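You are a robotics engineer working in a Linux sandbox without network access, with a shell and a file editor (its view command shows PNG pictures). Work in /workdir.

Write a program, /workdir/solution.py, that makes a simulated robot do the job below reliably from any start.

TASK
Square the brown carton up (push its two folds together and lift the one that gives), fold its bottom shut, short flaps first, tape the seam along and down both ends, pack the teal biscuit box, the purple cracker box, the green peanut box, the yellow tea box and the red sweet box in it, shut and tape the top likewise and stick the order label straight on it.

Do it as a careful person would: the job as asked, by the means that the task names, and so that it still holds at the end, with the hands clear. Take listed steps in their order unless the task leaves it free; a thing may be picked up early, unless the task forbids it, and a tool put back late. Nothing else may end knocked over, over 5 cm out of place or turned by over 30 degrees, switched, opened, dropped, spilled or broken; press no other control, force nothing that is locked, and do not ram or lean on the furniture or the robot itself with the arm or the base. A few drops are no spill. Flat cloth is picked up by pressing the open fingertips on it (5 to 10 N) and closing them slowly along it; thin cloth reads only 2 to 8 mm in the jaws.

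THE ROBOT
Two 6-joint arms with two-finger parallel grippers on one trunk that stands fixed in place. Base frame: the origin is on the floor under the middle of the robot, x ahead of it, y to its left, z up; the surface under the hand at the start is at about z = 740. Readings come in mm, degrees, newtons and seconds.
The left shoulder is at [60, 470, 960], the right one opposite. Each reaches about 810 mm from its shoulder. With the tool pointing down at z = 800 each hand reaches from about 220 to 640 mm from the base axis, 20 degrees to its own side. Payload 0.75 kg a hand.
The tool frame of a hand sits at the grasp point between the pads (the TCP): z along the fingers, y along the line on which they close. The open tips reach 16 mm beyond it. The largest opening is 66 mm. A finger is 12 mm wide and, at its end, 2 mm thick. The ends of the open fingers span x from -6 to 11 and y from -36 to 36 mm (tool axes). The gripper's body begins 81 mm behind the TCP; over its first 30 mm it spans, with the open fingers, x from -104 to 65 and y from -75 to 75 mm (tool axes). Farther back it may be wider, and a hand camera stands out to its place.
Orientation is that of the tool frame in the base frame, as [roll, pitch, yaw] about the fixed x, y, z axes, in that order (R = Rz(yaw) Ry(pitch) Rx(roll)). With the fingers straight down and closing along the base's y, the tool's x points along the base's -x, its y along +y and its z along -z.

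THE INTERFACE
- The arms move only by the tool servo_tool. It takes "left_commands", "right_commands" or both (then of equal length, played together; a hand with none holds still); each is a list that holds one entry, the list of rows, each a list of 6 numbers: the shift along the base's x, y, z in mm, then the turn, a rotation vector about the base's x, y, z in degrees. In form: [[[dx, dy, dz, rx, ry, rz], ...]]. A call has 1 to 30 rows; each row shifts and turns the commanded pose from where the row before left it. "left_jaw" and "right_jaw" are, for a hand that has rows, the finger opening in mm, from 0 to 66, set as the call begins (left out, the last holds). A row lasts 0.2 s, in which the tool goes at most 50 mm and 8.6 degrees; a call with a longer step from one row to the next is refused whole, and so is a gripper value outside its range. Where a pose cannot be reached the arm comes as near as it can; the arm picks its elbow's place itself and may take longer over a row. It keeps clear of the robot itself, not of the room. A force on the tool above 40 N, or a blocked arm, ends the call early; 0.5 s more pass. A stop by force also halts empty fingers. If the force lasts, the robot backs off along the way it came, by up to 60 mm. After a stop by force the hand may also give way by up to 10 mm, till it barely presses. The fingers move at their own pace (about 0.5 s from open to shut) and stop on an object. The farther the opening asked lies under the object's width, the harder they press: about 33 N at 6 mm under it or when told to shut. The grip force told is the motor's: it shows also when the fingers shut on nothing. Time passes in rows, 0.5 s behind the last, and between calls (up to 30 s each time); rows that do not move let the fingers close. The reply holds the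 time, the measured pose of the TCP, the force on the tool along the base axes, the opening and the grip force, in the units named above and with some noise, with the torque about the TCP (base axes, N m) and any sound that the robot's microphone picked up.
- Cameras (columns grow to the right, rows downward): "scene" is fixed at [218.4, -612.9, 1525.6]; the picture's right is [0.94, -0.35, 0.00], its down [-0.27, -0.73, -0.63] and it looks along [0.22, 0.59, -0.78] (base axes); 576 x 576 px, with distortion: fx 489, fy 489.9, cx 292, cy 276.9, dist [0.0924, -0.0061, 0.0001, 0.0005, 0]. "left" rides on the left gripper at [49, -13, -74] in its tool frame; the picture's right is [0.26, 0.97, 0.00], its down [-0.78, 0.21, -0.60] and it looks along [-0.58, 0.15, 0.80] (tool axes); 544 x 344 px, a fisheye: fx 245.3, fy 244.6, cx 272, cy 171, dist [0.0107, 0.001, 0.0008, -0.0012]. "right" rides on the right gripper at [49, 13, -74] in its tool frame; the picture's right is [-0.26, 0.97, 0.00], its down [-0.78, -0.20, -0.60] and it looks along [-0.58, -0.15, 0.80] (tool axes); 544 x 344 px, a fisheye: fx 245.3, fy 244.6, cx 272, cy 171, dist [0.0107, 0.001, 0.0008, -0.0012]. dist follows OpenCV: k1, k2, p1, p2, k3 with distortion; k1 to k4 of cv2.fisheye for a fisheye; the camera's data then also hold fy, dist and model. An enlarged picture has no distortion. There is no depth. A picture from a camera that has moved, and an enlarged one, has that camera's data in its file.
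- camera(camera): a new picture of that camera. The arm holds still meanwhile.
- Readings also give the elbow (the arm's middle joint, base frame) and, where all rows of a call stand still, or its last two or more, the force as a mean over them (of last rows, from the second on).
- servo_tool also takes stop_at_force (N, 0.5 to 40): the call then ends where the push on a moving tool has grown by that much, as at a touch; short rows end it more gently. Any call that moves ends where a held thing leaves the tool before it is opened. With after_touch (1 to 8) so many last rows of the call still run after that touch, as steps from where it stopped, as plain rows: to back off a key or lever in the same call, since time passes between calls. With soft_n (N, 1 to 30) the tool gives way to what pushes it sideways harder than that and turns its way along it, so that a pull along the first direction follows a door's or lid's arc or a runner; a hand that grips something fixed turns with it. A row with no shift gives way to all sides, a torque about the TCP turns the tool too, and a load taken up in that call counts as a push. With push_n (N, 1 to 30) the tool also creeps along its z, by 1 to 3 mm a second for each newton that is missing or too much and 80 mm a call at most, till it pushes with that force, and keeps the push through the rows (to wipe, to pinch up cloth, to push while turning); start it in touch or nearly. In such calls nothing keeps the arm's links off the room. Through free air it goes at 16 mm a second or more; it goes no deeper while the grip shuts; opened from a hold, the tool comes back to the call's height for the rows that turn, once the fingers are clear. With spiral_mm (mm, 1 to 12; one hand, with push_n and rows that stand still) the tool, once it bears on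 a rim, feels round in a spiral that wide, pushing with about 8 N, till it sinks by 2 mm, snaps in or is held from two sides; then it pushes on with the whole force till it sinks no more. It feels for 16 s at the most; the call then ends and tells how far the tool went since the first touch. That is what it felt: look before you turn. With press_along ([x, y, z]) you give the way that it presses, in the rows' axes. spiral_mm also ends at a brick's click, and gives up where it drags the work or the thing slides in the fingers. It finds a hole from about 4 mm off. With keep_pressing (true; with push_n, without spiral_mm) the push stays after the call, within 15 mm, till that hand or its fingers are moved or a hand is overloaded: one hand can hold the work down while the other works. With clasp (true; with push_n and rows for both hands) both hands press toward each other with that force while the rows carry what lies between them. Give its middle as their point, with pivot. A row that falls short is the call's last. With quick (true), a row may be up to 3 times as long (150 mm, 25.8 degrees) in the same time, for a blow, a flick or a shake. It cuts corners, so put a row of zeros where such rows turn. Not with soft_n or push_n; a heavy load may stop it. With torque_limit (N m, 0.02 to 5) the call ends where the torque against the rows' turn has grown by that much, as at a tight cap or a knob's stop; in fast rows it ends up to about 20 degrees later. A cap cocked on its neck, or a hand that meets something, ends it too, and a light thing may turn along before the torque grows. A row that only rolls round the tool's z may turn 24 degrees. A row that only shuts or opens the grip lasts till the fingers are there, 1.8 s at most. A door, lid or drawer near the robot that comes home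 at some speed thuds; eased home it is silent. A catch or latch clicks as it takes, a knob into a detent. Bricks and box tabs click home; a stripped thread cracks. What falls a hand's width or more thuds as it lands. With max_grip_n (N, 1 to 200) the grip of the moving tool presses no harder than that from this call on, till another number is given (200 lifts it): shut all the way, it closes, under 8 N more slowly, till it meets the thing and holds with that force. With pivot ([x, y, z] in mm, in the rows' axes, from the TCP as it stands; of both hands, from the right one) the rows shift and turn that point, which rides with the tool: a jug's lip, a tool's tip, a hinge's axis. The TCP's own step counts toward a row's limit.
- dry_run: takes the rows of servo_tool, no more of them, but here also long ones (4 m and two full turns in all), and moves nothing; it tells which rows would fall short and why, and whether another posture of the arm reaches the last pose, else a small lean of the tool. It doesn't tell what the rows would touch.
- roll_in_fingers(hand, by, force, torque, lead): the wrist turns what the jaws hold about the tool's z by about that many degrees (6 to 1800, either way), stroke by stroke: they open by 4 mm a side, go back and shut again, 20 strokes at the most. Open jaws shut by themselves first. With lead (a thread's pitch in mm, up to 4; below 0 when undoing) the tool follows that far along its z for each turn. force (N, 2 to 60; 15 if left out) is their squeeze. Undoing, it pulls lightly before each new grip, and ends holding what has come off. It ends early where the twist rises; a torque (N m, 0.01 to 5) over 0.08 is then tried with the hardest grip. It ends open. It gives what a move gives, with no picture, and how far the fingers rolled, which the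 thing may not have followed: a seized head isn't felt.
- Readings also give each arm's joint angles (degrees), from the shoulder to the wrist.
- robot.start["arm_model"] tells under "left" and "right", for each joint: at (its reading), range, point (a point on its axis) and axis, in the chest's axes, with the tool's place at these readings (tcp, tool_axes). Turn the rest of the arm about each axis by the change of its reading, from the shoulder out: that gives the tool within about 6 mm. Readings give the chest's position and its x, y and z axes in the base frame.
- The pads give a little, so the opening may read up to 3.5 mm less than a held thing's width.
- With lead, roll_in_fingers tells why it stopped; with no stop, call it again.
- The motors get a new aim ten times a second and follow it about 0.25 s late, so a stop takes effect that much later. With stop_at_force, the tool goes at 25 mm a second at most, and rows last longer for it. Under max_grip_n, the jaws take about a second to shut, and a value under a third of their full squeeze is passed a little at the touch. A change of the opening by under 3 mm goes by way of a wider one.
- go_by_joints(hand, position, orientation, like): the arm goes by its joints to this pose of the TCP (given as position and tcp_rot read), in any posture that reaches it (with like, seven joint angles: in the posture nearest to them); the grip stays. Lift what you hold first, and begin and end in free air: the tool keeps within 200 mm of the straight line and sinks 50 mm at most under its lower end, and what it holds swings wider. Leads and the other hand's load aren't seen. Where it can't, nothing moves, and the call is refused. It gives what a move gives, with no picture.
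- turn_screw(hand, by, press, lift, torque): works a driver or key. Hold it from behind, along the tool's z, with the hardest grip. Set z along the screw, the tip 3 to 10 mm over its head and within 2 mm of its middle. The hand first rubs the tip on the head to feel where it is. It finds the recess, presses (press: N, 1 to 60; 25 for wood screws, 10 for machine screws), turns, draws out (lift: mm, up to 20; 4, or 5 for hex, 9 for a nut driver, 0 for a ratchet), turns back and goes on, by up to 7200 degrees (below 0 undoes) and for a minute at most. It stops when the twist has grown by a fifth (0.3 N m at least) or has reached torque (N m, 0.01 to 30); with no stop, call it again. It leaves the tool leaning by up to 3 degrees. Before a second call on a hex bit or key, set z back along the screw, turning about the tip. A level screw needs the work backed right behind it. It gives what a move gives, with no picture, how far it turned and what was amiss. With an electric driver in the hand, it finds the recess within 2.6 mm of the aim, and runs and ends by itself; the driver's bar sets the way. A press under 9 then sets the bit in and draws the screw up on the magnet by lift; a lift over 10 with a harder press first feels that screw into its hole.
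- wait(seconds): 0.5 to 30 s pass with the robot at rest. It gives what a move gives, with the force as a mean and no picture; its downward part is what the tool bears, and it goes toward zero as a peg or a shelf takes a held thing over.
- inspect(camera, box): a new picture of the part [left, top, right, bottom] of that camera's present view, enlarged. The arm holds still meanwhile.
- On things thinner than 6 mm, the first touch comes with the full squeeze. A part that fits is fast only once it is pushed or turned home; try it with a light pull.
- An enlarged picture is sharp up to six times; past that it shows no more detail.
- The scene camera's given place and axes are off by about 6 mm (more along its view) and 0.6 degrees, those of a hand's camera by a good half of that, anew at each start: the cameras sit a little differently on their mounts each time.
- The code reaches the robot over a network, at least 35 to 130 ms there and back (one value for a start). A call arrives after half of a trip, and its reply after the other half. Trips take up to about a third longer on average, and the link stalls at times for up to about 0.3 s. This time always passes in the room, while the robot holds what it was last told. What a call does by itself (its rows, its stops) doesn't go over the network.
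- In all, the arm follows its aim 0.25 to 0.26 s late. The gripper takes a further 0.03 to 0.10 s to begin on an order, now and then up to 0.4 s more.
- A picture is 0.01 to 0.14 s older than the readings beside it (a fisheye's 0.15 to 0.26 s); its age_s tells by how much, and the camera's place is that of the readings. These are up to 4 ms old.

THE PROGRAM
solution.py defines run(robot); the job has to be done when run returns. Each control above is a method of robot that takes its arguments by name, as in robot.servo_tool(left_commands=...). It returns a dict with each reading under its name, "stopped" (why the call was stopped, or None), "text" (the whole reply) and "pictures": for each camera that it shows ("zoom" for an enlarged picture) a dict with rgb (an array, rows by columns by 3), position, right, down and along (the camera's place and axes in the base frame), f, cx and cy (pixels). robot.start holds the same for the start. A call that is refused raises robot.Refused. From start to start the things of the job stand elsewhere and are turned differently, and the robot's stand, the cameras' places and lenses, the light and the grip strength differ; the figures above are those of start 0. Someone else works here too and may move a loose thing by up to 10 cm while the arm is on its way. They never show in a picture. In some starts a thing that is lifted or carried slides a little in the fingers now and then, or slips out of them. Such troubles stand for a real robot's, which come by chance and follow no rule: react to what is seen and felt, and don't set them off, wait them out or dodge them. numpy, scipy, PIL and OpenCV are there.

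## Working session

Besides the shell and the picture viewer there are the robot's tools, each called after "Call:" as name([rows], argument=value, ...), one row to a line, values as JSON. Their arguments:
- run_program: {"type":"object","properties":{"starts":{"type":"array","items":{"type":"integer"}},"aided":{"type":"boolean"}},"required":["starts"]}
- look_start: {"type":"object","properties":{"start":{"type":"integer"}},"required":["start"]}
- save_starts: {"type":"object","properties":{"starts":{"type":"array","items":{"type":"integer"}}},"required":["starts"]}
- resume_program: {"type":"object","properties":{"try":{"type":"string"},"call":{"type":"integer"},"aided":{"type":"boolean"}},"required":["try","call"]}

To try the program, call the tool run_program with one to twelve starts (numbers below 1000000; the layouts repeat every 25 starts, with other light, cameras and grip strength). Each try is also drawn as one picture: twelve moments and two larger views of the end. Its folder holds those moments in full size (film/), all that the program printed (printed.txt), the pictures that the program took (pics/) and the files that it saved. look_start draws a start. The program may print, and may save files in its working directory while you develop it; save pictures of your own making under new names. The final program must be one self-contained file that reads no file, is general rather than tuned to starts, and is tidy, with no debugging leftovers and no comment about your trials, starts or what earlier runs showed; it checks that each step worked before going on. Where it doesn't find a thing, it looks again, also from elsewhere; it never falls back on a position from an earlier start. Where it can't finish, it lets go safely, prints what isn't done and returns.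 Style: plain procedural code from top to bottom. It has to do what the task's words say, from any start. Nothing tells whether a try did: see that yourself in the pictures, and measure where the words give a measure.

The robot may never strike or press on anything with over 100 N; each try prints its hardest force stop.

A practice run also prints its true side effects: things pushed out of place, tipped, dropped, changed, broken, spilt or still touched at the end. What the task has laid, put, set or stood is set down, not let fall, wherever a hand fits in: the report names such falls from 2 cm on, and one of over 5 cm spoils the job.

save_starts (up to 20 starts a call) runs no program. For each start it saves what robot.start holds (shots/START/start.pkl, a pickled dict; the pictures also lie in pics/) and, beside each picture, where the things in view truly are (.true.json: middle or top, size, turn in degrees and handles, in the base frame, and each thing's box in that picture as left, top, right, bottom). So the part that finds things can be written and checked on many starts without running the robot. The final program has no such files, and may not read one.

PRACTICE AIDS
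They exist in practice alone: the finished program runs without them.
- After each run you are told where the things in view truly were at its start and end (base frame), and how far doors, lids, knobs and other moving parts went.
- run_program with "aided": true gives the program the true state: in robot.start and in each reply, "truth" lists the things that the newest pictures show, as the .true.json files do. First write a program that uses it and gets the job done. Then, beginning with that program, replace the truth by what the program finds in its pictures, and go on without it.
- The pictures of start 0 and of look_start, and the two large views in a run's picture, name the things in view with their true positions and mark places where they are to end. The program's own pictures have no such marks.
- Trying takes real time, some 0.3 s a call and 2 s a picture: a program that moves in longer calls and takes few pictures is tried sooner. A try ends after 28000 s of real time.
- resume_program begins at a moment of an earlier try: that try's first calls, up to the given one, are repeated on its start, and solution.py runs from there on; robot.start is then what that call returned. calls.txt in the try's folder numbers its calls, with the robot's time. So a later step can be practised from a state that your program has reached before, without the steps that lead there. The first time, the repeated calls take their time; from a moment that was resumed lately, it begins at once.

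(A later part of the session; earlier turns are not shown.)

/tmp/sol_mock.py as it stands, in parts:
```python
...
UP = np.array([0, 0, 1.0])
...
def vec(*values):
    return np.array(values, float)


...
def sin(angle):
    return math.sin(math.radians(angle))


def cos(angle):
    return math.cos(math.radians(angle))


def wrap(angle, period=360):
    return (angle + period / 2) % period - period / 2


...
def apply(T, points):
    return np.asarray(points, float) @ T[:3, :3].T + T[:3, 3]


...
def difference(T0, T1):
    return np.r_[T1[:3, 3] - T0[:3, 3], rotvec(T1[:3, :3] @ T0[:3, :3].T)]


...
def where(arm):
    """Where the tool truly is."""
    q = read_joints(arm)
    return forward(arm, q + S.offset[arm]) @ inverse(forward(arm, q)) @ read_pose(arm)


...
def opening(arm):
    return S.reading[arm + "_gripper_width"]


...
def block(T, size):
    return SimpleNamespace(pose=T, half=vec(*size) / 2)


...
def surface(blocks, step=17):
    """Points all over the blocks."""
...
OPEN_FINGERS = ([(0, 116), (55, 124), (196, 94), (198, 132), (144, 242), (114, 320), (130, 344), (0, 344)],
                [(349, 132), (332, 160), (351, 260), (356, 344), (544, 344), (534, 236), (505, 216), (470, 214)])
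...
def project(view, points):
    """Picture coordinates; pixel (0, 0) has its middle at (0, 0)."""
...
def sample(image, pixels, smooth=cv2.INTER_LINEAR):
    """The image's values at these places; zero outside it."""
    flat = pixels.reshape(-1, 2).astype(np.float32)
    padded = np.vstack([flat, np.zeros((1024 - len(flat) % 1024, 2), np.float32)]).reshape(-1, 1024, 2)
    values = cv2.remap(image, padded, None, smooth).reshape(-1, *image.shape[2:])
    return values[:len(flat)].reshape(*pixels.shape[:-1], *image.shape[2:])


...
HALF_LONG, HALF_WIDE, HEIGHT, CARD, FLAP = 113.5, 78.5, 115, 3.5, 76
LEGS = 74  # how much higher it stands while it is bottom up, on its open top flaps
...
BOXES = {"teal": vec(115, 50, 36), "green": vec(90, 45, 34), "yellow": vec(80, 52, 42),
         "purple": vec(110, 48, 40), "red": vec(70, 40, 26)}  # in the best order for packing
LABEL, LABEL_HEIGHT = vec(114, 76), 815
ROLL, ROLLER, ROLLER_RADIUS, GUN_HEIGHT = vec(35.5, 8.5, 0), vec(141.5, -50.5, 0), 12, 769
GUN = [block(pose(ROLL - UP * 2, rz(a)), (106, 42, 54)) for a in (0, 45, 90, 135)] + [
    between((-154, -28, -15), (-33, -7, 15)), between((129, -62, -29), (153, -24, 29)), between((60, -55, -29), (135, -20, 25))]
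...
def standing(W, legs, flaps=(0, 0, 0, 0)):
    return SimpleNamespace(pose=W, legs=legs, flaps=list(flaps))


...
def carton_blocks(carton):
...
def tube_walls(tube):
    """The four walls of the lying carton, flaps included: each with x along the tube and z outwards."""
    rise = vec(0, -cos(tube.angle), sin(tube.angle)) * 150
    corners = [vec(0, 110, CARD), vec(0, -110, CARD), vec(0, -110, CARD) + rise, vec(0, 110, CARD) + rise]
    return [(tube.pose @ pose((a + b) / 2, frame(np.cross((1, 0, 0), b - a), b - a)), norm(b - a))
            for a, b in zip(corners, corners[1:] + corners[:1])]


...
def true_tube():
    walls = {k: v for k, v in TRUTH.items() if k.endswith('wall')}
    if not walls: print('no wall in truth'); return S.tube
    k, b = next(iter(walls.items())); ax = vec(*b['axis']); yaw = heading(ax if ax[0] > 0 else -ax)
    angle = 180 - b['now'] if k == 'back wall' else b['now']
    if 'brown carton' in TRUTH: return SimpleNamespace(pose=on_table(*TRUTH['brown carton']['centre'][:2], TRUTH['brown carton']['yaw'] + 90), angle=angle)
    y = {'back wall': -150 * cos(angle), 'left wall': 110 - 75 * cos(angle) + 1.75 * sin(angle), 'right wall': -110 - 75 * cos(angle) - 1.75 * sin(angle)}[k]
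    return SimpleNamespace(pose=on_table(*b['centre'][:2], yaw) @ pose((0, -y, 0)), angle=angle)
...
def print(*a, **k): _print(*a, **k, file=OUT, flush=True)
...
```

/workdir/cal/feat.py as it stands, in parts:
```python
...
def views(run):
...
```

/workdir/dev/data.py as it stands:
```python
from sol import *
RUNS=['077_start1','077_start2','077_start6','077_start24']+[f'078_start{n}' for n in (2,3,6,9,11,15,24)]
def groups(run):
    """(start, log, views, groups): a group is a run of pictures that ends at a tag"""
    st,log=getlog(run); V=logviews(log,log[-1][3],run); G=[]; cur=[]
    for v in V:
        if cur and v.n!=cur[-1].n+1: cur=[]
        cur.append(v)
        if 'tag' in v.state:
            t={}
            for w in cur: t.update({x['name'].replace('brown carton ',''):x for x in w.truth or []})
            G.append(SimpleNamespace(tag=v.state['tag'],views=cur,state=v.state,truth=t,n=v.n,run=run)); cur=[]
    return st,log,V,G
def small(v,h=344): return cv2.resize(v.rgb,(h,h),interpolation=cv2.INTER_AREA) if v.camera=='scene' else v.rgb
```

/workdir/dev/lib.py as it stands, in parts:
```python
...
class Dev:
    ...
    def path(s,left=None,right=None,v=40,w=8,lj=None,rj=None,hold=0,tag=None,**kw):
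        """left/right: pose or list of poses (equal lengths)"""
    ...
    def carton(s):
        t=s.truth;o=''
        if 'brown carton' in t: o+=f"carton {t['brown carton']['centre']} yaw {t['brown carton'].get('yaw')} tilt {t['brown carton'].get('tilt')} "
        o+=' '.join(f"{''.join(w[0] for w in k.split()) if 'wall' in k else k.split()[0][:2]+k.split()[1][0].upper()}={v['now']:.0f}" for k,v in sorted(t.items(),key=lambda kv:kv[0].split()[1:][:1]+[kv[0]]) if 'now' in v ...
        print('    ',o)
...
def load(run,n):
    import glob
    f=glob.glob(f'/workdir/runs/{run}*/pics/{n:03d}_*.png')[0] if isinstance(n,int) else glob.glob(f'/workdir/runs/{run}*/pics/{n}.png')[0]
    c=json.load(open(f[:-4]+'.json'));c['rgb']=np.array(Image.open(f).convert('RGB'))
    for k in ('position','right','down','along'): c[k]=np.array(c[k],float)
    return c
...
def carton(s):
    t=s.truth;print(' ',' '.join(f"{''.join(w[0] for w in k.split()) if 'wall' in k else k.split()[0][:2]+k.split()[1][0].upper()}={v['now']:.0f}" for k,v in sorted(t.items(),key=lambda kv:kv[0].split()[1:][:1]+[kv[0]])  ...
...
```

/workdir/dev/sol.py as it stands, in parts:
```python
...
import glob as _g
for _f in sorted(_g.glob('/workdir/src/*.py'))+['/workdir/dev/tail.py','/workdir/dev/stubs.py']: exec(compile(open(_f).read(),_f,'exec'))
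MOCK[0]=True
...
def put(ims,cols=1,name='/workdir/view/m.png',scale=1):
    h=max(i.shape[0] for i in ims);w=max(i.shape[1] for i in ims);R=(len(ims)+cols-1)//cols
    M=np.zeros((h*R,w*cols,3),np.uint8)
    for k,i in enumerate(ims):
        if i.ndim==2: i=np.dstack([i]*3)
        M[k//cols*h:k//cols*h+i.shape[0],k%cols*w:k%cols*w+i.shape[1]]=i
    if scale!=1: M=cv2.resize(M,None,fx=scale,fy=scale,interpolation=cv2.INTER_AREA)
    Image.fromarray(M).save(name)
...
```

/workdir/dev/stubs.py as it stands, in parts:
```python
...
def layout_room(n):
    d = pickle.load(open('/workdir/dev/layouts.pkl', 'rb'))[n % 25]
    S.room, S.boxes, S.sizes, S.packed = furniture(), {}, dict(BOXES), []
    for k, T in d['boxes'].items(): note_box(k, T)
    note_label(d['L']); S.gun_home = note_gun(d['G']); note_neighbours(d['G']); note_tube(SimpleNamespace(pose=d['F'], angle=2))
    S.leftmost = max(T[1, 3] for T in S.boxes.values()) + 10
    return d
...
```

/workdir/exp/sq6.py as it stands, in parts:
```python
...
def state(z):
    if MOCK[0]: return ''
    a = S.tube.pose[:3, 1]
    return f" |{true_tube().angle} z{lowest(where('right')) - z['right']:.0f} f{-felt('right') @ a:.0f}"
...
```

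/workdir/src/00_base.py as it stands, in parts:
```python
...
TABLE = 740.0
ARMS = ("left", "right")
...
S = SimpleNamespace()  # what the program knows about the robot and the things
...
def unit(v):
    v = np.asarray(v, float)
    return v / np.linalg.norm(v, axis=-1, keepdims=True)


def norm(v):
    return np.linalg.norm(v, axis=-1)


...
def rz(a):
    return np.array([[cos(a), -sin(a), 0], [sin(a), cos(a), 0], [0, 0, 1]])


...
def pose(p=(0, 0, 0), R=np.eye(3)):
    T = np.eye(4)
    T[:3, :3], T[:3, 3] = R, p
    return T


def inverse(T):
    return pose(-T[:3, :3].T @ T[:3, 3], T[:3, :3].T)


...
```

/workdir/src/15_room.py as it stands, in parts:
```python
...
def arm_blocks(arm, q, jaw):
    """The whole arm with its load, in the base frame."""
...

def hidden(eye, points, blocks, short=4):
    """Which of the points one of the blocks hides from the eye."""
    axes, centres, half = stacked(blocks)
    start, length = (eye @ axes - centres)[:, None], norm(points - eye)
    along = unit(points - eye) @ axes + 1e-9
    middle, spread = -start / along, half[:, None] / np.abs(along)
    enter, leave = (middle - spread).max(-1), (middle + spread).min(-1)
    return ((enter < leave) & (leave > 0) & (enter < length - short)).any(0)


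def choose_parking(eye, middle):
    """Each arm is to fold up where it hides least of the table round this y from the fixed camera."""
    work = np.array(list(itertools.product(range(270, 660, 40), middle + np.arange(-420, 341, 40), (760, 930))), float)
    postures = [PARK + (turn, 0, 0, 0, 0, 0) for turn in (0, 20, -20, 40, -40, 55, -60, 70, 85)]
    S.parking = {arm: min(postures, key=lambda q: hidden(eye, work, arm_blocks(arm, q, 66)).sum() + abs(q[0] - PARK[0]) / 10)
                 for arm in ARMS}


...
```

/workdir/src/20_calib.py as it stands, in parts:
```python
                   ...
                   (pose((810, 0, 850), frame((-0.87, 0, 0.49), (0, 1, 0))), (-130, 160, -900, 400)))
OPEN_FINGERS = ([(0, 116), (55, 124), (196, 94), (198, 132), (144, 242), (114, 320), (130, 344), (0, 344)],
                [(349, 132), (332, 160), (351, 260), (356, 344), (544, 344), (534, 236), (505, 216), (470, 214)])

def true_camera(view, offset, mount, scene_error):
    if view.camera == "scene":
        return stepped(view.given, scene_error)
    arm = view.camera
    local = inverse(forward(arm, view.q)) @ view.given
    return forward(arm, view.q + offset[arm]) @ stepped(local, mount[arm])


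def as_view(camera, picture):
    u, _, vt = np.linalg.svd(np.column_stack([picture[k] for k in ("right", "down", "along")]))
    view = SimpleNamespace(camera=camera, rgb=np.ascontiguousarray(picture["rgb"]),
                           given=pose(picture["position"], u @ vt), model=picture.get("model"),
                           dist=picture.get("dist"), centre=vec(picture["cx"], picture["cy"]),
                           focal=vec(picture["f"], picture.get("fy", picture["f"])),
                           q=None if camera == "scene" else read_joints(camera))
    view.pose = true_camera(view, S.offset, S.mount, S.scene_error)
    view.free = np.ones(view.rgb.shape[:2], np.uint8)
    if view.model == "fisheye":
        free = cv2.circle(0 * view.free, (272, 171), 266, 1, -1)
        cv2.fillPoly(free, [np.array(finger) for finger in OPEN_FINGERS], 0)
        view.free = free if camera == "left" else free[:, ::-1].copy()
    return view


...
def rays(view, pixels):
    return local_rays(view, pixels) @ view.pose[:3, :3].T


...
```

View /workdir/view/m.png

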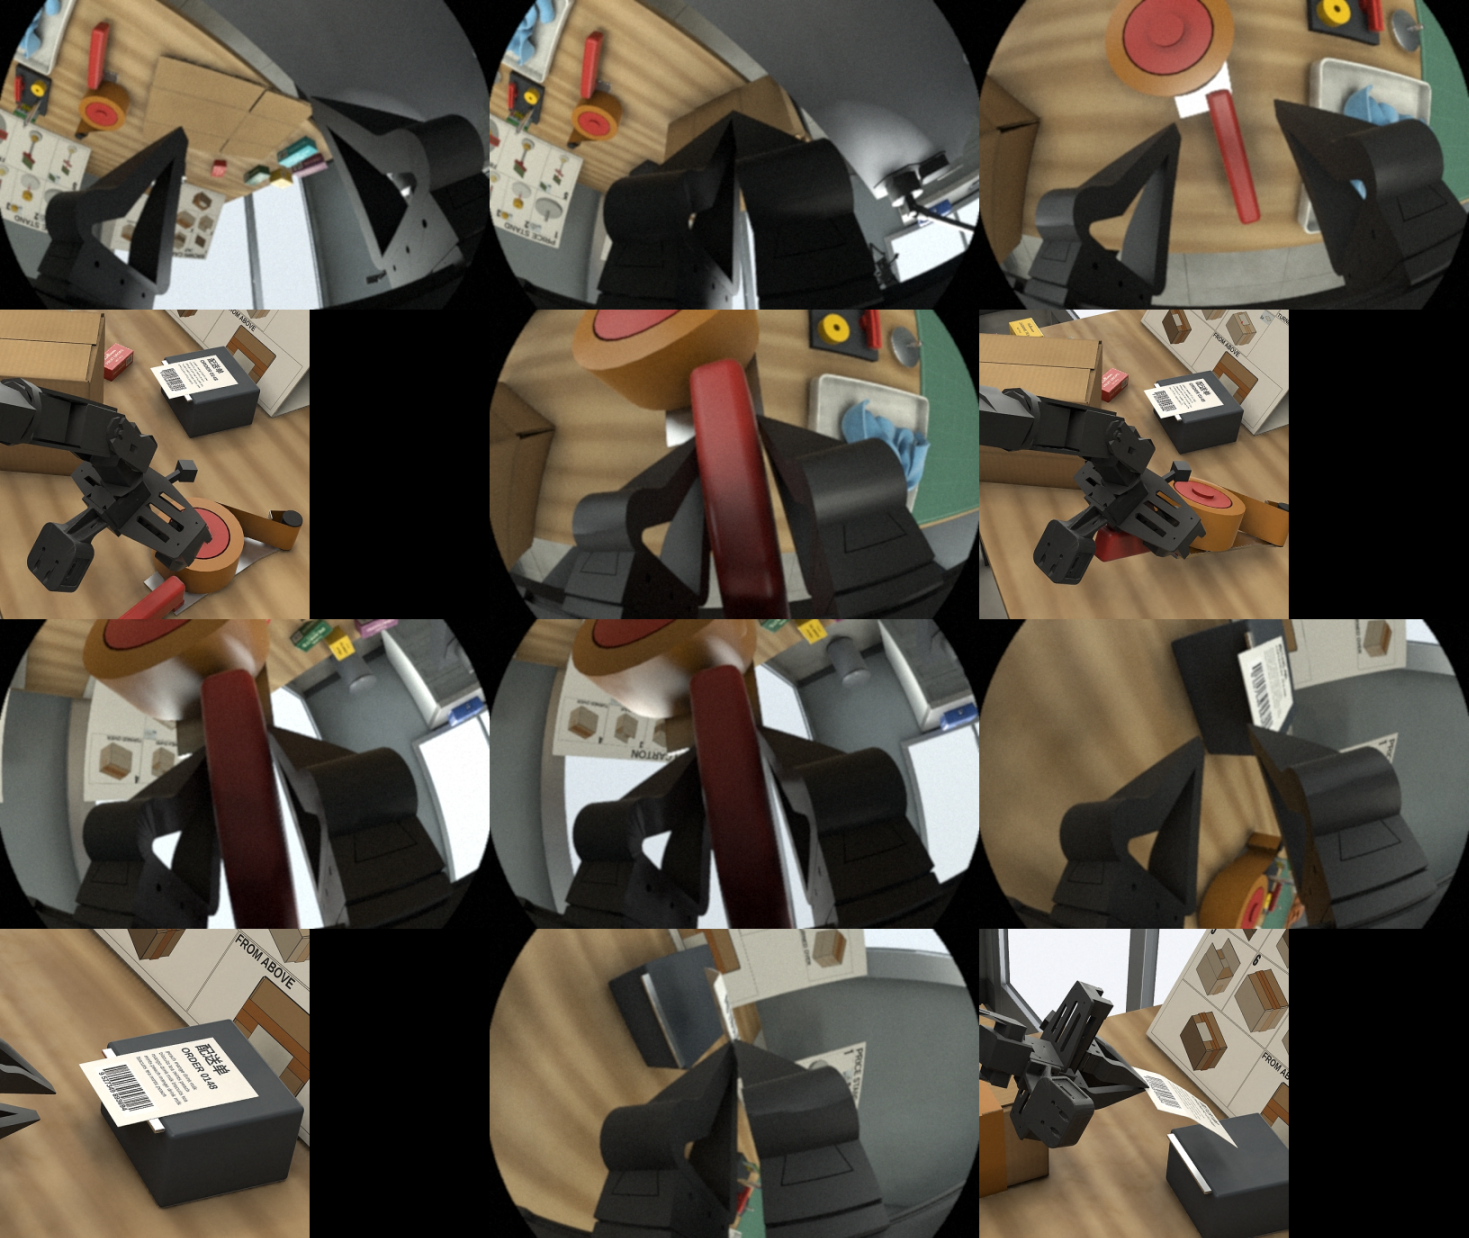

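```bash
cd /workdir; cat > /tmp/c1.py <<'E'
import sys; sys.path.insert(0,'/workdir/dev')
from data import *
LAY=pickle.load(open('dev/layouts.pkl','rb'))
def hs(c):
    h=cv2.cvtColor(np.float32(c).reshape(-1,1,3)/255,cv2.COLOR_RGB2HSV).reshape(-1,3); return h
for run in RUNS[0:1]+RUNS[4:]:
    st,log,V,G=groups(run); n=int(run.split('start')[1])%25; d=LAY[n]
    sv=V[:16]
    grid=np.array(list(itertools.product(range(280,640,15),d['L'][1,3]+145+np.arange(-300,301,15),[740])),float)
    for cam in ('scene','left','right'):
        vs=[v for v in sv if v.camera==cam]
        def col(P): 
            c=np.vstack([sample(v.rgb,project(v,P))[sample(v.free,project(v,P),cv2.INTER_NEAREST)>0] for v in vs]).astype(float); return c
        t=np.median(col(grid),0); gain=vec(170,132,88)/t
        o=f'{n:2d} {cam:5s} table {t.astype(int)} |'
        def rep(name,P):
            c=col(P)*gain
            if not len(c): return ''
            h=hs(np.clip(c,0,255)); m=np.median(wrap(h[:,0]+0,360)) if name in('red','hub') else np.median(h[:,0])
            return f' {name[:3]} {m:.0f} s{np.percentile(h[:,1],25)*100:.0f}/{np.median(h[:,1])*100:.0f} v{np.median(h[:,2])*100:.0f}'
        g=np.array(list(itertools.product(np.linspace(-.35,.35,9),np.linspace(-.3,.3,5),[.5])))
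        for k,T in d['boxes'].items(): o+=rep(k,apply(T,g*BOXES[k]))
        a=np.radians(np.arange(0,360,20)); ring=np.c_[np.cos(a),np.sin(a),0*a]
        o+=rep('hub',apply(d['G'],ROLL+ring*25+UP*23))+rep('roll',apply(d['G'],ROLL+ring*46+UP*23))+rep('label',apply(d['L'],g*(114,76,0)))+rep('feeder',apply(d['L'],[(x,y,0) for x in (70,75) for y in (-40,-20,0,20,40)]))
        print(o)
st,log,V,G=groups('078_start24'); 
ims=[]
for n in (109,40):
    v=[v for v in V if v.n==n][0]; print(v.state['reading']['right_gripper_width'])
    im=np.ascontiguousarray((255*(v.rgb[:,::-1]/255.)**.6).astype(np.uint8)); 
    for x in range(0,544,50): cv2.line(im,(x,0),(x,343),(0,255,255),1); cv2.putText(im,str(x),(x+2,10),0,.35,(255,255,0))
    for y in range(0,344,50): cv2.line(im,(0,y),(543,y),(0,255,255),1)
    cv2.polylines(im,[np.array(f) for f in OPEN_FINGERS],1,(255,0,0)); ims.append(im)
put(ims,2,scale=1.3); print([v.rgb.shape for v in V if v.camera=='scene'][:4])
E
timeout 400 python3 /tmp/c1.py
```

```text
 1 scene table [125 104  74] | tea 178 s41/51 v75 pur 344 s31/43 v55 gre 96 s21/24 v49 yel 42 s55/56 v94 red 8 s53/57 v83 hub 5 s65/66 v84 rol 30 s63/64 v82 lab 53 s4/9 v100 fee 86 s3/4 v34
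 1 left  table [128 107  74] | tea 179 s31/49 v72 pur 340 s27/37 v64 gre 96 s22/24 v49 yel 41 s62/68 v92 red 8 s47/52 v97 hub 19 s73/76 v74 rol 29 s75/79 v60 lab 35 s11/13 v87 fee 41 s6/9 v28
 1 right table [142 115  81] | tea 173 s28/33 v88 pur 357 s17/18 v82 gre 93 s18/25 v53 yel 42 s58/61 v89 red 7 s55/61 v80 hub 6 s74/76 v75 rol 30 s75/77 v70 lab 42 s8/13 v97 fee 41 s7/10 v37
 2 scene table [138 112  79] | tea 181 s44/78 v73 pur 61 s8/14 v24 gre 122 s20/30 v42 yel 43 s70/71 v89 red 5 s54/61 v97 hub 5 s78/78 v68 rol 27 s65/78 v66 lab 40 s10/12 v82 fee 199 s4/5 v24
 2 left  table [167 135  94] | tea 181 s32/62 v70 pur 336 s33/52 v53 gre 105 s19/24 v50 yel 42 s69/72 v85 red 7 s49/60 v95 hub 11 s66/71 v69 rol 19 s62/69 v69 lab 37 s12/14 v84 fee 67 s2/3 v23
 2 right table [148 118  83] | tea 60 s0/3 v100 pur 12 s0/1 v100 gre 85 s18/20 v62 yel 58 s7/16 v100 red 10 s16/51 v96 hub 7 s68/73 v68 rol 27 s63/74 v63 lab 39 s6/12 v95 fee 38 s10/12 v42
 3 scene table [176 144 103] | tea 180 s52/67 v62 pur 339 s35/46 v48 gre 121 s19/21 v43 yel 41 s56/58 v92 red 5 s45/51 v81 hub 4 s67/67 v84 rol 29 s64/64 v82 lab 34 s12/12 v93 fee 39 s3/4 v33
 3 left  table [136 110  78] | tea 180 s33/52 v74 pur 332 s19/23 v71 gre 93 s23/25 v48 yel 43 s64/69 v85 red 6 s52/57 v84 hub 13 s71/72 v79 rol 28 s71/74 v75 lab 41 s11/12 v91 fee 82 s3/4 v28
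 3 right table [155 123  86] | tea 178 s29/33 v78 pur 349 s16/17 v75 gre 116 s22/25 v43 yel 43 s63/68 v86 red 7 s53/58 v79 hub 6 s73/75 v83 rol 30 s73/76 v80 lab 40 s9/13 v97 fee 40 s6/8 v38
 6 scene table [134 112  82] | tea 178 s32/38 v76 pur 344 s26/32 v63 gre 94 s16/16 v55 yel 40 s49/51 v91 red 7 s41/46 v89 hub 5 s70/71 v74 rol 30 s73/75 v72 lab 39 s11/12 v97 fee 65 s2/4 v31
 6 left  table [138 115  81] | tea 181 s43/59 v72 pur 339 s24/34 v65 gre 92 s22/25 v50 yel 41 s56/65 v88 red 8 s48/54 v90 hub 7 s71/74 v73 rol 27 s65/69 v72 lab 35 s11/13 v97 fee 40 s5/9 v30
 6 right table [159 137 102] | tea 109 s11/14 v96 pur 32 s14/14 v100 gre 87 s14/16 v60 yel 39 s32/36 v98 red 8 s42/45 v91 hub 5 s73/74 v78 rol 30 s73/75 v77 lab 38 s14/14 v99 fee 40 s5/12 v36
 9 scene table [136 115  79] | tea 184 s42/61 v74 pur 337 s30/38 v54 gre 102 s16/20 v47 yel 44 s74/77 v83 red 4 s54/59 v79 hub 4 s69/69 v80 rol 29 s69/71 v77 lab 37 s8/10 v98 fee 133 s2/2 v32
 9 left  table [147 124  84] | tea 183 s25/40 v88 pur 338 s26/35 v64 gre 95 s20/23 v45 yel 40 s56/61 v91 red 5 s53/57 v82 hub 8 s73/75 v68 rol 27 s72/75 v64 lab 28 s10/15 v93 fee 29 s3/5 v29
 9 right table [139 111  76] | tea 181 s26/33 v85 pur 344 s11/16 v82 gre 93 s18/20 v53 yel 42 s53/58 v81 red 6 s42/46 v80 hub 5 s74/76 v78 rol 30 s73/76 v76 lab 38 s9/12 v94 fee 42 s7/10 v34
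11 scene table [160 123  84] | tea 180 s26/32 v74 pur 343 s28/42 v59 gre 101 s17/18 v53 yel 42 s60/65 v88 red 6 s59/66 v82 hub 5 s77/77 v76 rol 30 s76/77 v73 lab 35 s12/13 v95 fee 85 s2/2 v28
11 left  table [148 127  92] | tea 177 s35/46 v72 pur 338 s23/32 v65 gre 101 s19/22 v54 yel 42 s64/69 v91 red 6 s62/69 v82 hub 7 s71/74 v77 rol 28 s70/75 v74 lab 39 s13/14 v94 fee 63 s4/5 v30
11 right table [135 111  81] | tea 167 s17/22 v87 pur 351 s25/27 v76 gre 0 s0/0 v100 yel 42 s39/51 v91 red 8 s45/48 v90 hub 5 s74/76 v79 rol 31 s76/77 v76 lab 41 s13/14 v92 fee 57 s5/6 v32
15 scene table [193 163 115] | tea 160 s14/16 v77 pur 9 s17/20 v76 gre 69 s14/14 v61 yel 39 s40/47 v80 red 18 s24/27 v87 hub 5 s62/63 v74 rol 27 s59/64 v67 lab 26 s13/14 v84 fee 33 s14/20 v39
15 left  table [171 138  93] | tea 177 s24/33 v69 pur 341 s24/43 v58 gre 86 s25/27 v44 yel 41 s48/64 v81 red 10 s47/53 v76 hub 12 s69/72 v71 rol 25 s57/64 v70 lab 28 s13/14 v89 fee 32 s19/20 v41
15 right table [177 147 102] | tea 103 s10/10 v89 gre 75 s13/14 v59 yel 39 s38/40 v87 red 12 s33/35 v85 hub 5 s75/76 v70 rol 29 s58/75 v67 lab 29 s12/13 v87 fee 31 s20/27 v44
24 scene table [159 129  89] | tea 180 s46/65 v69 pur 340 s33/45 v54 gre 93 s15/17 v60 yel 41 s60/61 v99 red 6 s42/46 v91 hub 5 s60/61 v78 rol 28 s56/59 v77 lab 47 s8/11 v100 fee 46 s3/5 v34
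24 left  table [152 128  92] | tea 177 s37/45 v77 pur 340 s24/28 v69 gre 104 s23/25 v48 yel 43 s53/63 v96 red 7 s59/66 v81 hub 11 s70/76 v71 rol 24 s68/73 v67 lab 37 s14/15 v94 fee 38 s11/14 v52
24 right table [150 127  90] | tea 176 s32/40 v76 pur 347 s19/21 v74 gre 83 s15/19 v62 yel 41 s26/46 v100 red 9 s37/43 v90 hub 5 s73/75 v76 rol 29 s74/76 v72 lab 35 s14/16 v97 fee 36 s12/15 v54
0.0
66.0
[(576, 576, 3), (576, 576, 3), (576, 576, 3), (576, 576, 3)]
```

View /workdir/view/m.png

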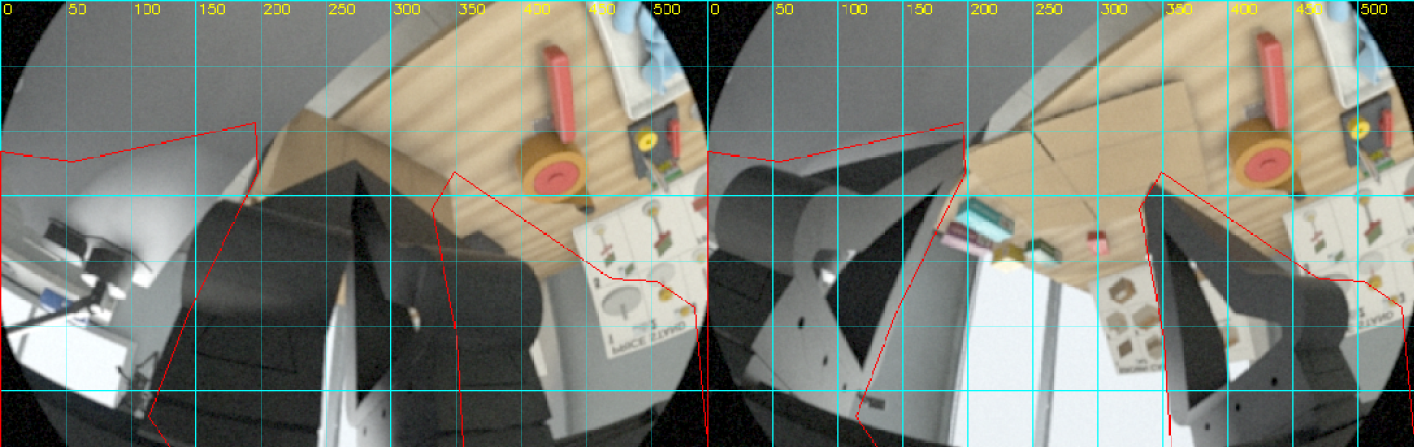

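```bash
cd /workdir; python3 - <<'E'
import re
p='src/15_room.py'; s=open(p).read()
old=s[s.index('def hidden(eye'):s.index('def choose_parking')]
new='''def first_hit(eye, directions, blocks):
    """How far rays from the eye go till they meet one of the blocks."""
    reach = np.full(directions.shape[:-1], 1e4)
    for b in blocks:
        start, along = (eye - b.pose[:3, 3]) @ b.pose[:3, :3], directions @ b.pose[:3, :3] + 1e-9
        middle, spread = np.moveaxis(-start / along, -1, 0), np.moveaxis(b.half / np.abs(along), -1, 0)
        enter, leave = functools.reduce(np.maximum, middle - spread), functools.reduce(np.minimum, middle + spread)
        reach = np.where((enter < leave) & (leave > 0), np.minimum(reach, enter), reach)
    return reach


def hidden(eye, points, blocks, short=4):
    """Which of the points one of the blocks hides from the eye."""
    return first_hit(eye, unit(points - eye), blocks) < norm(points - eye) - short


'''
s=s.replace(old,new); open(p,'w').write(s)
p='src/00_base.py'; s=open(p).read()
s=s.replace('''    v = np.asarray(v, float)
    return v / np.linalg.norm(v, axis=-1, keepdims=True)''','''    return np.asarray(v, float) / norm(v)[..., None]''').replace('''    return np.linalg.norm(v, axis=-1)''','''    return np.sqrt(np.einsum("...i,...i", v, v))''')
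open(p,'w').write(s)
p='src/20_calib.py'; s=open(p).read()
old=s[s.index('OPEN_FINGERS = '):s.index('def true_camera')]
new='''OPEN_FINGERS = np.array([[(0, 116), (55, 124), (196, 94), (198, 132), (144, 242), (114, 320), (130, 344), (0, 344)],
                         [(349, 132), (332, 160), (351, 260), (356, 344), (544, 344), (534, 236), (505, 216), (470, 214)]])
SHUT_FINGERS = np.array([[(150, 150), (195, 150), (274, 114), (276, 150), (262, 240), (255, 320), (262, 344), (80, 344)],
                         [(274, 114), (262, 150), (264, 260), (264, 344), (450, 344), (425, 215), (405, 185), (360, 170)]])


'''
s=s.replace(old,new)
s=s.replace('''    view.free = np.ones(view.rgb.shape[:2], np.uint8)
    if view.model == "fisheye":
        free = cv2.circle(0 * view.free, (272, 171), 266, 1, -1)
        cv2.fillPoly(free, [np.array(finger) for finger in OPEN_FINGERS], 0)
''','''    view.arms = [b for arm in ARMS if arm != camera for b in arm_blocks(arm, S.q[arm], opening(arm))]
    view.free, view.maps = np.ones(view.rgb.shape[:2], np.uint8), {}
    if view.model == "fisheye":
        free = cv2.circle(0 * view.free, (272, 171), 266, 1, -1)
        for finger in SHUT_FINGERS + (OPEN_FINGERS - SHUT_FINGERS) * opening(camera) / 66:
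            cv2.fillPoly(free, [finger.astype(np.int32)], 0)
''')
open(p,'w').write(s)
E
cat > src/33_match.py <<'E'


# ---------------------------------------------------------------- matching a model of a thing to pictures

WOOD = vec(170, 138, 99)
HUES = {"teal": (183, 24, 0.10), "green": (138, 36, 0.08), "yellow": (51, 13, 0.20), "purple": (328, 24, 0.09),
        "red": (2, 16, 0.18), "tape": (29, 12, 0.48), "card": (33, 16, 0.18)}  # hue, its tolerance, least saturation
BUDGET, BEAM = 500000, 8


def balance_colours(views, middle):
    """Each camera's gains are to give the table the colour of its wood."""
    table = np.array(list(itertools.product(range(280, 640, 15), middle + np.arange(-300, 301, 15), [TABLE])))
    colours = {view.camera: [] for view in views}
    for view in views:
        pixels = project(view, table)
        colours[view.camera].extend(sample(view.rgb, pixels)[sample(view.free, pixels, cv2.INTER_NEAREST) > 0])
    S.gains = {camera: WOOD / np.median(seen, 0) for camera, seen in colours.items()}


def picture_map(view, kind, shrink):
    """For the picture, shrunk by this factor: its edges' structure tensor, or how much each pixel has of a colour."""
    def ramp(values, low, high):
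        return np.clip((values - low) / (high - low), 0, 1)

    def shrunk(image):
        return cv2.GaussianBlur(cv2.resize(image, None, fx=1 / shrink, fy=1 / shrink, interpolation=cv2.INTER_AREA), (0, 0), 0.8)

    if (kind, shrink) not in view.maps:
        rgb = np.float32(view.rgb * S.gains[view.camera])
        if kind == "edges":
            logs = np.log(shrunk(rgb) + 25)
            logs = 2.5 * logs - 1.5 * logs.mean(2, keepdims=True)
            gx, gy = (cv2.Sobel(logs, cv2.CV_32F, *axis, scale=1 / 8) for axis in ((1, 0), (0, 1)))
            view.maps[kind, shrink] = np.dstack([(gx * gx).mean(2), (gx * gy).mean(2), (gy * gy).mean(2)])
        else:
            hue, saturation, value = cv2.split(cv2.cvtColor(cv2.GaussianBlur(rgb, (0, 0), 0.8), cv2.COLOR_RGB2HSV))
            saturation *= value / (value + 25)
            if kind in HUES:
                middle, tolerance, least = HUES[kind]
                share = ramp(np.abs(wrap(hue - middle)), tolerance, 0.6 * tolerance) * ramp(saturation, least, least + 0.08)
            else:
                share = ramp(saturation, 0.28, 0.18) * (ramp(value, 120, 170) if kind == "white" else ramp(value, 135, 95))
            view.maps[kind, shrink] = shrunk(share)
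    return view.maps[kind, shrink]


def line(a, b, step=7):
    """Marks on an edge: pairs of points a millimetre apart."""
    count = math.ceil(norm(b - a) / step)
    points = a + (b - a) * ((np.arange(count) + 0.5) / count)[:, None]
    return np.stack([points, points + unit(b - a)], 1)


def outline(blocks, step=7):
    corners = np.array(list(itertools.product((-1, 1), repeat=3)))
    return np.vstack([line(*apply(b.pose, np.array([p, q]) * b.half), step) for b in blocks
                      for p, q in itertools.combinations(corners, 2) if (p != q).sum() == 1 and norm((p - q) * b.half) > 9])


def ring(middle, radius, count=36):
    return np.array([[middle + rz(a + da)[:, 0] * radius for da in (0, 57 / radius)] for a in np.arange(count) * 360 / count])


def model_of(blocks, edges, *patches):
    """What a thing looks like. A patch is a colour, a weight and points; with a negative weight the colour should not be there."""
    return SimpleNamespace(blocks=blocks, parts=[("edges", 1, edges)] + [(kind, weight, points[:, None]) for kind, weight, points in patches])


def depth_map(view, blocks):
    """How far a quarter-size picture sees before fingers or one of the blocks get in the way."""
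    free = view.free[2::4, 2::4]
    pixels = np.dstack(np.meshgrid(*(np.arange(n) * 4 + 1.5 for n in free.shape[::-1])))
    return np.float32(free * first_hit(view.pose[:3, 3], rays(view, pixels), blocks))


def sights_of(views, ignore):
    """The views, each with what it shows of a thing among the others."""
    others = [b for name, blocks in S.room.items() if name not in (ignore, "table", "bench", "poster", "neighbours") for b in blocks]
    return [SimpleNamespace(view=view, depth=depth_map(view, others + view.arms * (ignore != "held"))) for view in views]


def evidence(sight, model, poses, blur, every=1, first=0):
    """For each part of the model, in each of the poses: how well each of its marks shows, and whether it is in sight."""
    view, found = sight.view, []
    eyes = np.einsum("ni,nij->nj", view.pose[:3, 3] - poses[:, :3, 3], poses[:, :3, :3])[:, None]
    shrink = 2 ** int(np.clip(round(math.log2(blur * view.focal[0] / np.median(norm(eyes)) / 2)), 0, 3))
    for kind, _, marks in model.parts:
        marks = marks[first % every::every]
        pixels = project(view, marks.reshape(-1, 3) @ poses[:, :3, :3].transpose(0, 2, 1) + poses[:, None, :3, 3])
        pixels, distance = pixels.reshape(len(poses), *marks.shape[:2], 2), norm(marks[:, 0] - eyes)
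        at = pixels[:, :, 0] + 0.5
        clear = (sample(sight.depth, at / 4 - 0.5, cv2.INTER_NEAREST) > distance) & ~hidden(eyes, marks[:, 0], model.blocks, 2)
        shows = sample(picture_map(view, kind, shrink), at / shrink - 0.5)
        if kind == "edges":
            (c, s), (xx, xy, yy) = np.moveaxis(unit(pixels[:, :, 1] - pixels[:, :, 0] + 1e-9), -1, 0), np.moveaxis(shows, -1, 0)
            along = np.abs(xx * c * c + 2 * xy * c * s + yy * s * s)
            across = np.maximum(np.sqrt(np.abs(xx + yy - along)) - 2 * np.sqrt(along), 0)
            shows = across / (across + 0.025)
        found.append((shows, clear))
    return found


def scores(sights, model, poses, blur):
    every = math.ceil(len(sights) * len(poses) * sum(len(marks) for *_, marks in model.parts) / BUDGET)
    return every * sum(weight * ((shows - 0.25) * clear).sum(1) for k, sight in enumerate(sights)
                       for (_, weight, _), (shows, clear) in zip(model.parts, evidence(sight, model, poses, blur, every, k)))


def appraise(sights, model, T):
    """For each part of the model in this pose: how well it shows on average, and how many times over it is in sight."""
    parts = zip(*(evidence(sight, model, T[None], 2) for sight in sights))
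    return [(np.sum(shows * clear) / max(np.sum(clear), 1), np.sum(clear) / clear.shape[-1])
            for shows, clear in (map(np.array, zip(*part)) for part in parts)]


def fit(sights, model, guess, span, step=14, plane=None):
    """The model's best pose within span (x, y, turn) of the guess, moving it in the plane, by default the guess's own x and y."""
    plane = guess if plane is None else plane

    def poses(moves):
        T, c, s = np.tile(np.eye(4), (len(moves), 1, 1)), np.cos(np.radians(moves[:, 2])), np.sin(np.radians(moves[:, 2]))
        T[:, :2, 3], T[:, 0, 0], T[:, 0, 1], T[:, 1, 0], T[:, 1, 1] = moves[:, :2], c, -s, s, c
        return plane @ T @ inverse(plane) @ guess

    steps = step * vec(1, 1, 57 / norm(model.parts[0][2][:, 0, :2]).max())
    moves = np.array(list(itertools.product(*(np.arange(-n, n + 1) for n in np.round(span / steps))))) * steps
    for level in itertools.count():
        merit = scores(sights, model, poses(moves), steps[0])
        best = moves[np.argsort(-merit)[:max(2, 3 * BEAM >> level)]]
        if steps[0] < 1:
            return SimpleNamespace(pose=poses(best)[0], score=merit.max(), parts=appraise(sights, model, poses(best)[0]))
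        steps /= 2
        nearby = np.array(list(itertools.product((-1, 0, 1), repeat=3)))
        moves = np.unique(np.round(best[:, None] / steps + nearby).reshape(-1, 3), axis=0) * steps
E
cat > dev/vis.py <<'E'
from data import *
LAY=pickle.load(open('/workdir/dev/layouts.pkl','rb'))
def draw(view,model,T,col=(0,255,0),im=None,crop=None,size=340,ignore=None):
    im=view.rgb.copy() if im is None else im
    for kind,w,m in model.parts:
        P=apply(T,m[:,0]); vis=~hidden(apply(inverse(T),view.pose[:3,3]),m[:,0],model.blocks,2)
        for (u,v) in project(view,P[vis]):
            if kind=='edges' and 0<=u<im.shape[1]-1 and 0<=v<im.shape[0]-1: im[int(round(v)),int(round(u))]=col; im[int(round(v))+1 if v<im.shape[0]-2 else int(v),int(round(u))]=col
    return im
def around(view,im,point,mm,size=300):
    c=project(view,point); h=max(12,mm/2*view.focal[0]/norm(point-view.pose[:3,3]))
    M=np.array([[size/2/h,0,size/2-c[0]*size/2/h],[0,size/2/h,size/2-c[1]*size/2/h]])
    return cv2.warpAffine(im,M,(size,size),flags=cv2.INTER_CUBIC),M
def overlay(view,models,point,mm,size=300,text=''):
    im,M=around(view,view.rgb,point,mm,size)
    for model,T,col in models:
        m=model.parts[0][2]; vis=~hidden(apply(inverse(T),view.pose[:3,3]),m[:,0],model.blocks,2)
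        for u,v in project(view,apply(T,m[vis,0]))@M[:,:2].T+M[:,2]:
            if abs(u)<2000 and abs(v)<2000: cv2.circle(im,(int(round(u)),int(round(v))),1,col,-1)
    cv2.putText(im,text,(3,12),0,.42,(255,255,0),1)
    return im
def load(run):
    st,log,V,G=groups(run); n=int(run.split('start')[1])%25; d=LAY[n]
    balance_colours(V[:16],d['L'][1,3]+145); gains=S.gains
    return SimpleNamespace(st=st,log=log,V=V,G=G,n=n,d=d,gains=gains,run=run)
def enter(R,g):
    vars(S).update({k:(dict(v) if isinstance(v,dict) else v) for k,v in g.state.items()}); S.gains=R.gains
    vars(S).update({k:copy.deepcopy(R.log[-1][3][k]) for k in('offset','mount','scene_error')})
E
cat > /tmp/c2.py <<'E'
import sys; sys.path.insert(0,'/workdir/dev')
from vis import *
ims=[]
for run,ks in (('078_start15',(15,3,8)),('078_start11',(15,4,9)),('078_start2',(15,1,6))):
    R=load(run)
    for k in ks:
        v=R.V[k]; cols=dict(teal=(0,255,255),green=(0,255,0),yellow=(255,255,0),purple=(255,0,255),red=(255,0,0),tape=(255,140,0),card=(90,60,30),white=(255,255,255),dark=(50,50,110))
        m=sum(picture_map(v,c,1)[...,None]*vec(*col) for c,col in cols.items()).clip(0,255).astype(np.uint8)
        f=(lambda a:a[100:444,16:560]) if v.camera=='scene' else (lambda a:a)
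        ims.append(np.vstack([f(v.rgb),f(m)]))
put(ims,5,scale=.6)
E
timeout 400 python3 /tmp/c2.py
```

```text
(no output)
```

View /workdir/view/m.png

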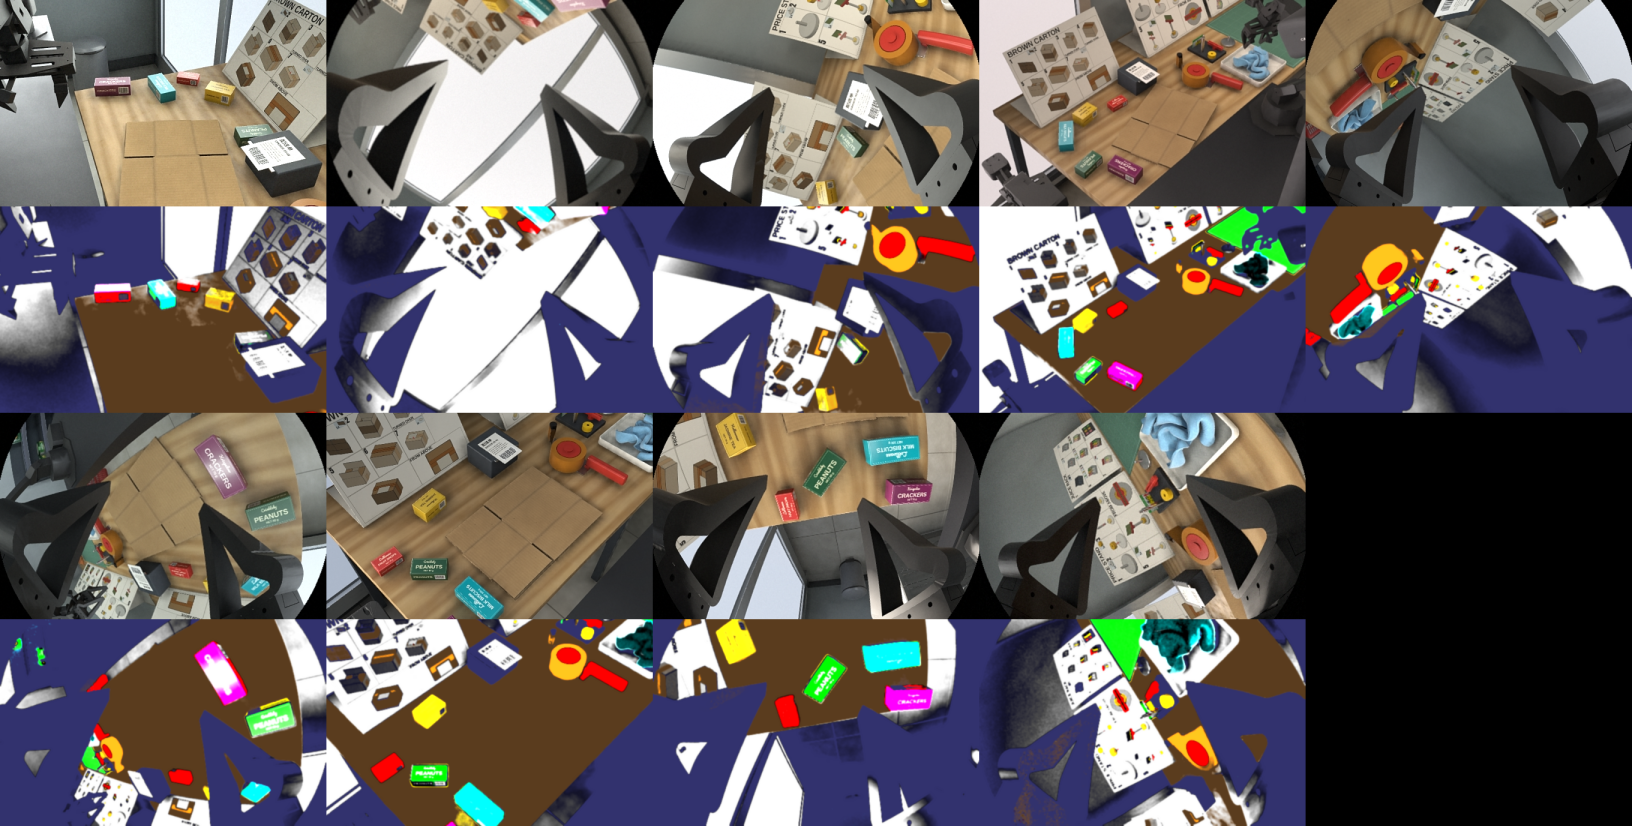

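```bash
cd /workdir; python3 - <<'E'
p='src/33_match.py'; s=open(p).read()
s=s.replace('''"green": (138, 36, 0.08), "yellow": (51, 13, 0.20), "purple": (328, 24, 0.09),
        "red": (2, 16, 0.18),''','''"green": (120, 50, 0.07), "yellow": (51, 13, 0.20), "purple": (334, 25, 0.08),
        "red": (5, 15, 0.18),''')
open(p,'w').write(s)
E
cat > src/35_find.py <<'E'


# ---------------------------------------------------------------- finding the things

def grid(xs, ys, z=0.0):
    return np.array(list(itertools.product(xs, ys, [z])), float)


def box_model(name, size):
    body = [block(np.eye(4), size)]
    skin = np.vstack([surface([block(np.eye(4), size - 8 * (np.arange(3) != k))], 11)
                      for k in range(3)])
    skin = skin[(np.abs(skin) > size / 2 - 1).any(1) & (skin[:, 2] > 1 - size[2] / 2)]
    return model_of(body, outline(body, 5), (name, 1, skin), ("card", -0.5, skin))


def label_model(on_feeder=True):
    paper = [block(np.eye(4), (*LABEL, 0.2))]
    print_on = ("white", 0.5, grid(np.linspace(-52, 52, 9), np.linspace(-34, 34, 6), 0.1))
    if not on_feeder:
        return model_of(paper, outline(paper, 6), print_on)
    round_it = np.vstack([grid(np.linspace(-15, 75, 9), (-47, 47)), grid((66, 76), np.linspace(-36, 36, 6))])
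    return model_of(paper, outline(paper, 6), print_on, ("dark", 1, round_it))


def gun_model():
    top, handle = ROLL + UP * 23, GUN[4]
    edges = np.vstack([ring(top, 54, 48), ring(top, 38, 48), outline([handle], 8)])
    red = np.vstack([ring(top, 31, 16)[:, 0], ring(top, 20, 8)[:, 0], grid(np.linspace(-145, -42, 12), (-22, -13), 15)])
    return model_of([handle, *(block(b.pose, (100, 41, 48)) for b in GUN[:4])], edges, ("red", 1.5, red), ("tape", 1, ring(top, 46, 24)[:, 0]))


def card_model(blocks):
    return model_of(blocks, outline(blocks, 12), ("card", 0.4, surface(blocks, 45)))


def tube_blocks(tube):
    return [block(T @ pose(UP * CARD / 2), (HEIGHT + 2 * LEGS, width, CARD)) for T, width in tube_walls(tube)]
E
cat > /tmp/c3.py <<'E'
import sys; sys.path.insert(0,'/workdir/dev')
from vis import *
R=load(sys.argv[1]); ims=[]
def gs(tag): return [g for g in R.G if g.tag==tag]
g=gs('gun')[1]; enter(R,g); m=gun_model(); t0=time.time(); f=fit(sights_of(g.views,'gun'),m,S.gun,(110,110,30)); print(time.time()-t0,difference(S.gun,f.pose),f.parts)
for v in g.views[-2:]: ims.append(overlay(v,[(m,f.pose,(0,255,0))],f.pose[:3,3],340,400))
g=gs('label')[-1]; enter(R,g); m=label_model(); t0=time.time(); f=fit(sights_of(g.views,'feeder'),m,S.label,(110,110,30)); print(time.time()-t0,difference(S.label,f.pose),f.parts)
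for v in g.views[-2:]: ims.append(overlay(v,[(m,f.pose,(0,255,0))],f.pose[:3,3],200,400))
g=gs('tube')[0]; enter(R,g); m=card_model(tube_blocks(SimpleNamespace(pose=np.eye(4),angle=2))); T=true_tube().pose if 0 else R.d['F']; t0=time.time(); f=fit(sights_of(g.views,'carton'),m,T,(110,110,30)); print(time.time()-t0,difference(T,f.pose),f.parts)
for v in g.views[-2:]: ims.append(overlay(v,[(m,f.pose,(0,255,0))],apply(f.pose,(0,-75,0)),480,400))
for k in (1,5):
  g=gs('carton')[k]; enter(R,g); m=card_model(carton_blocks(standing(np.eye(4),S.carton.legs,S.carton.flaps))); T=S.carton.pose; t0=time.time(); f=fit(sights_of(g.views,'carton'),m,T,(110,110,30)); print(time.time()-t0,difference(T,f.pose),f.parts)
  for v in g.views[-1:]: ims.append(overlay(v,[(m,f.pose,(0,255,0))],apply(f.pose,(0,0,150)),400,400))
for name in ('yellow','green'):
  g=gs(name)[-1]; enter(R,g); m=box_model(name,BOXES[name]); T=S.boxes[name]; t0=time.time(); f=fit(sights_of(g.views,name),m,T,(110,110,90)); print(time.time()-t0,difference(T,f.pose),f.parts)
  for v in g.views[-2:]: ims.append(overlay(v,[(m,f.pose,(0,255,0))],f.pose[:3,3],200,400))
put(ims,4)
E
timeout 400 python3 /tmp/c3.py 078_start24
```

```text
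0.5662972927093506 [9.5 1.6 0.  0.  0.  2.2] [(np.float64(0.6097245365951033), np.float64(1.122340425531915)), (np.float64(0.9994078416090745), np.float64(1.3541666666666667)), (np.float64(0.291411304473877), np.float64(1.25))]
0.2778151035308838 [10.   2.3  0.   0.   0.   0.7] [(np.float64(0.5797280905349261), np.float64(1.8125)), (np.float64(0.8869380950927734), np.float64(1.9259259259259258)), (np.float64(0.7457035800866914), np.float64(1.9))]
0.6027243137359619 [ 9.1  0.5  0.   0.   0.  -0.3] [(np.float64(0.5386738726858729), np.float64(0.8700657894736842)), (np.float64(0.9644164357866559), np.float64(0.7272727272727273))]
0.734062910079956 [ 1.6  4.2  0.   0.   0.  -0.4] [(np.float64(0.41645318976135903), np.float64(0.5826693227091634)), (np.float64(0.951866925772974), np.float64(0.4816326530612245))]
0.6976392269134521 [ 0.9  6.6  0.   0.   0.  -1.1] [(np.float64(0.377864128990919), np.float64(0.6284860557768924)), (np.float64(0.899168582362983), np.float64(0.5346938775510204))]
0.3481581211090088 [9.7 1.6 0.  0.  0.  0. ] [(np.float64(0.8137072836856442), np.float64(0.2777777777777778)), (np.float64(0.8558565440930819), np.float64(0.2235294117647059)), (np.float64(0.7170877456665039), np.float64(0.2235294117647059))]
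0.355938196182251 [ 8.9  4.6  0.   0.   0.  -6.9] [(np.float64(0.44123105001167195), np.float64(0.8014705882352942)), (np.float64(0.4088844366833172), np.float64(0.7197452229299363)), (np.float64(0.14242938556502352), np.float64(0.7197452229299363))]
```

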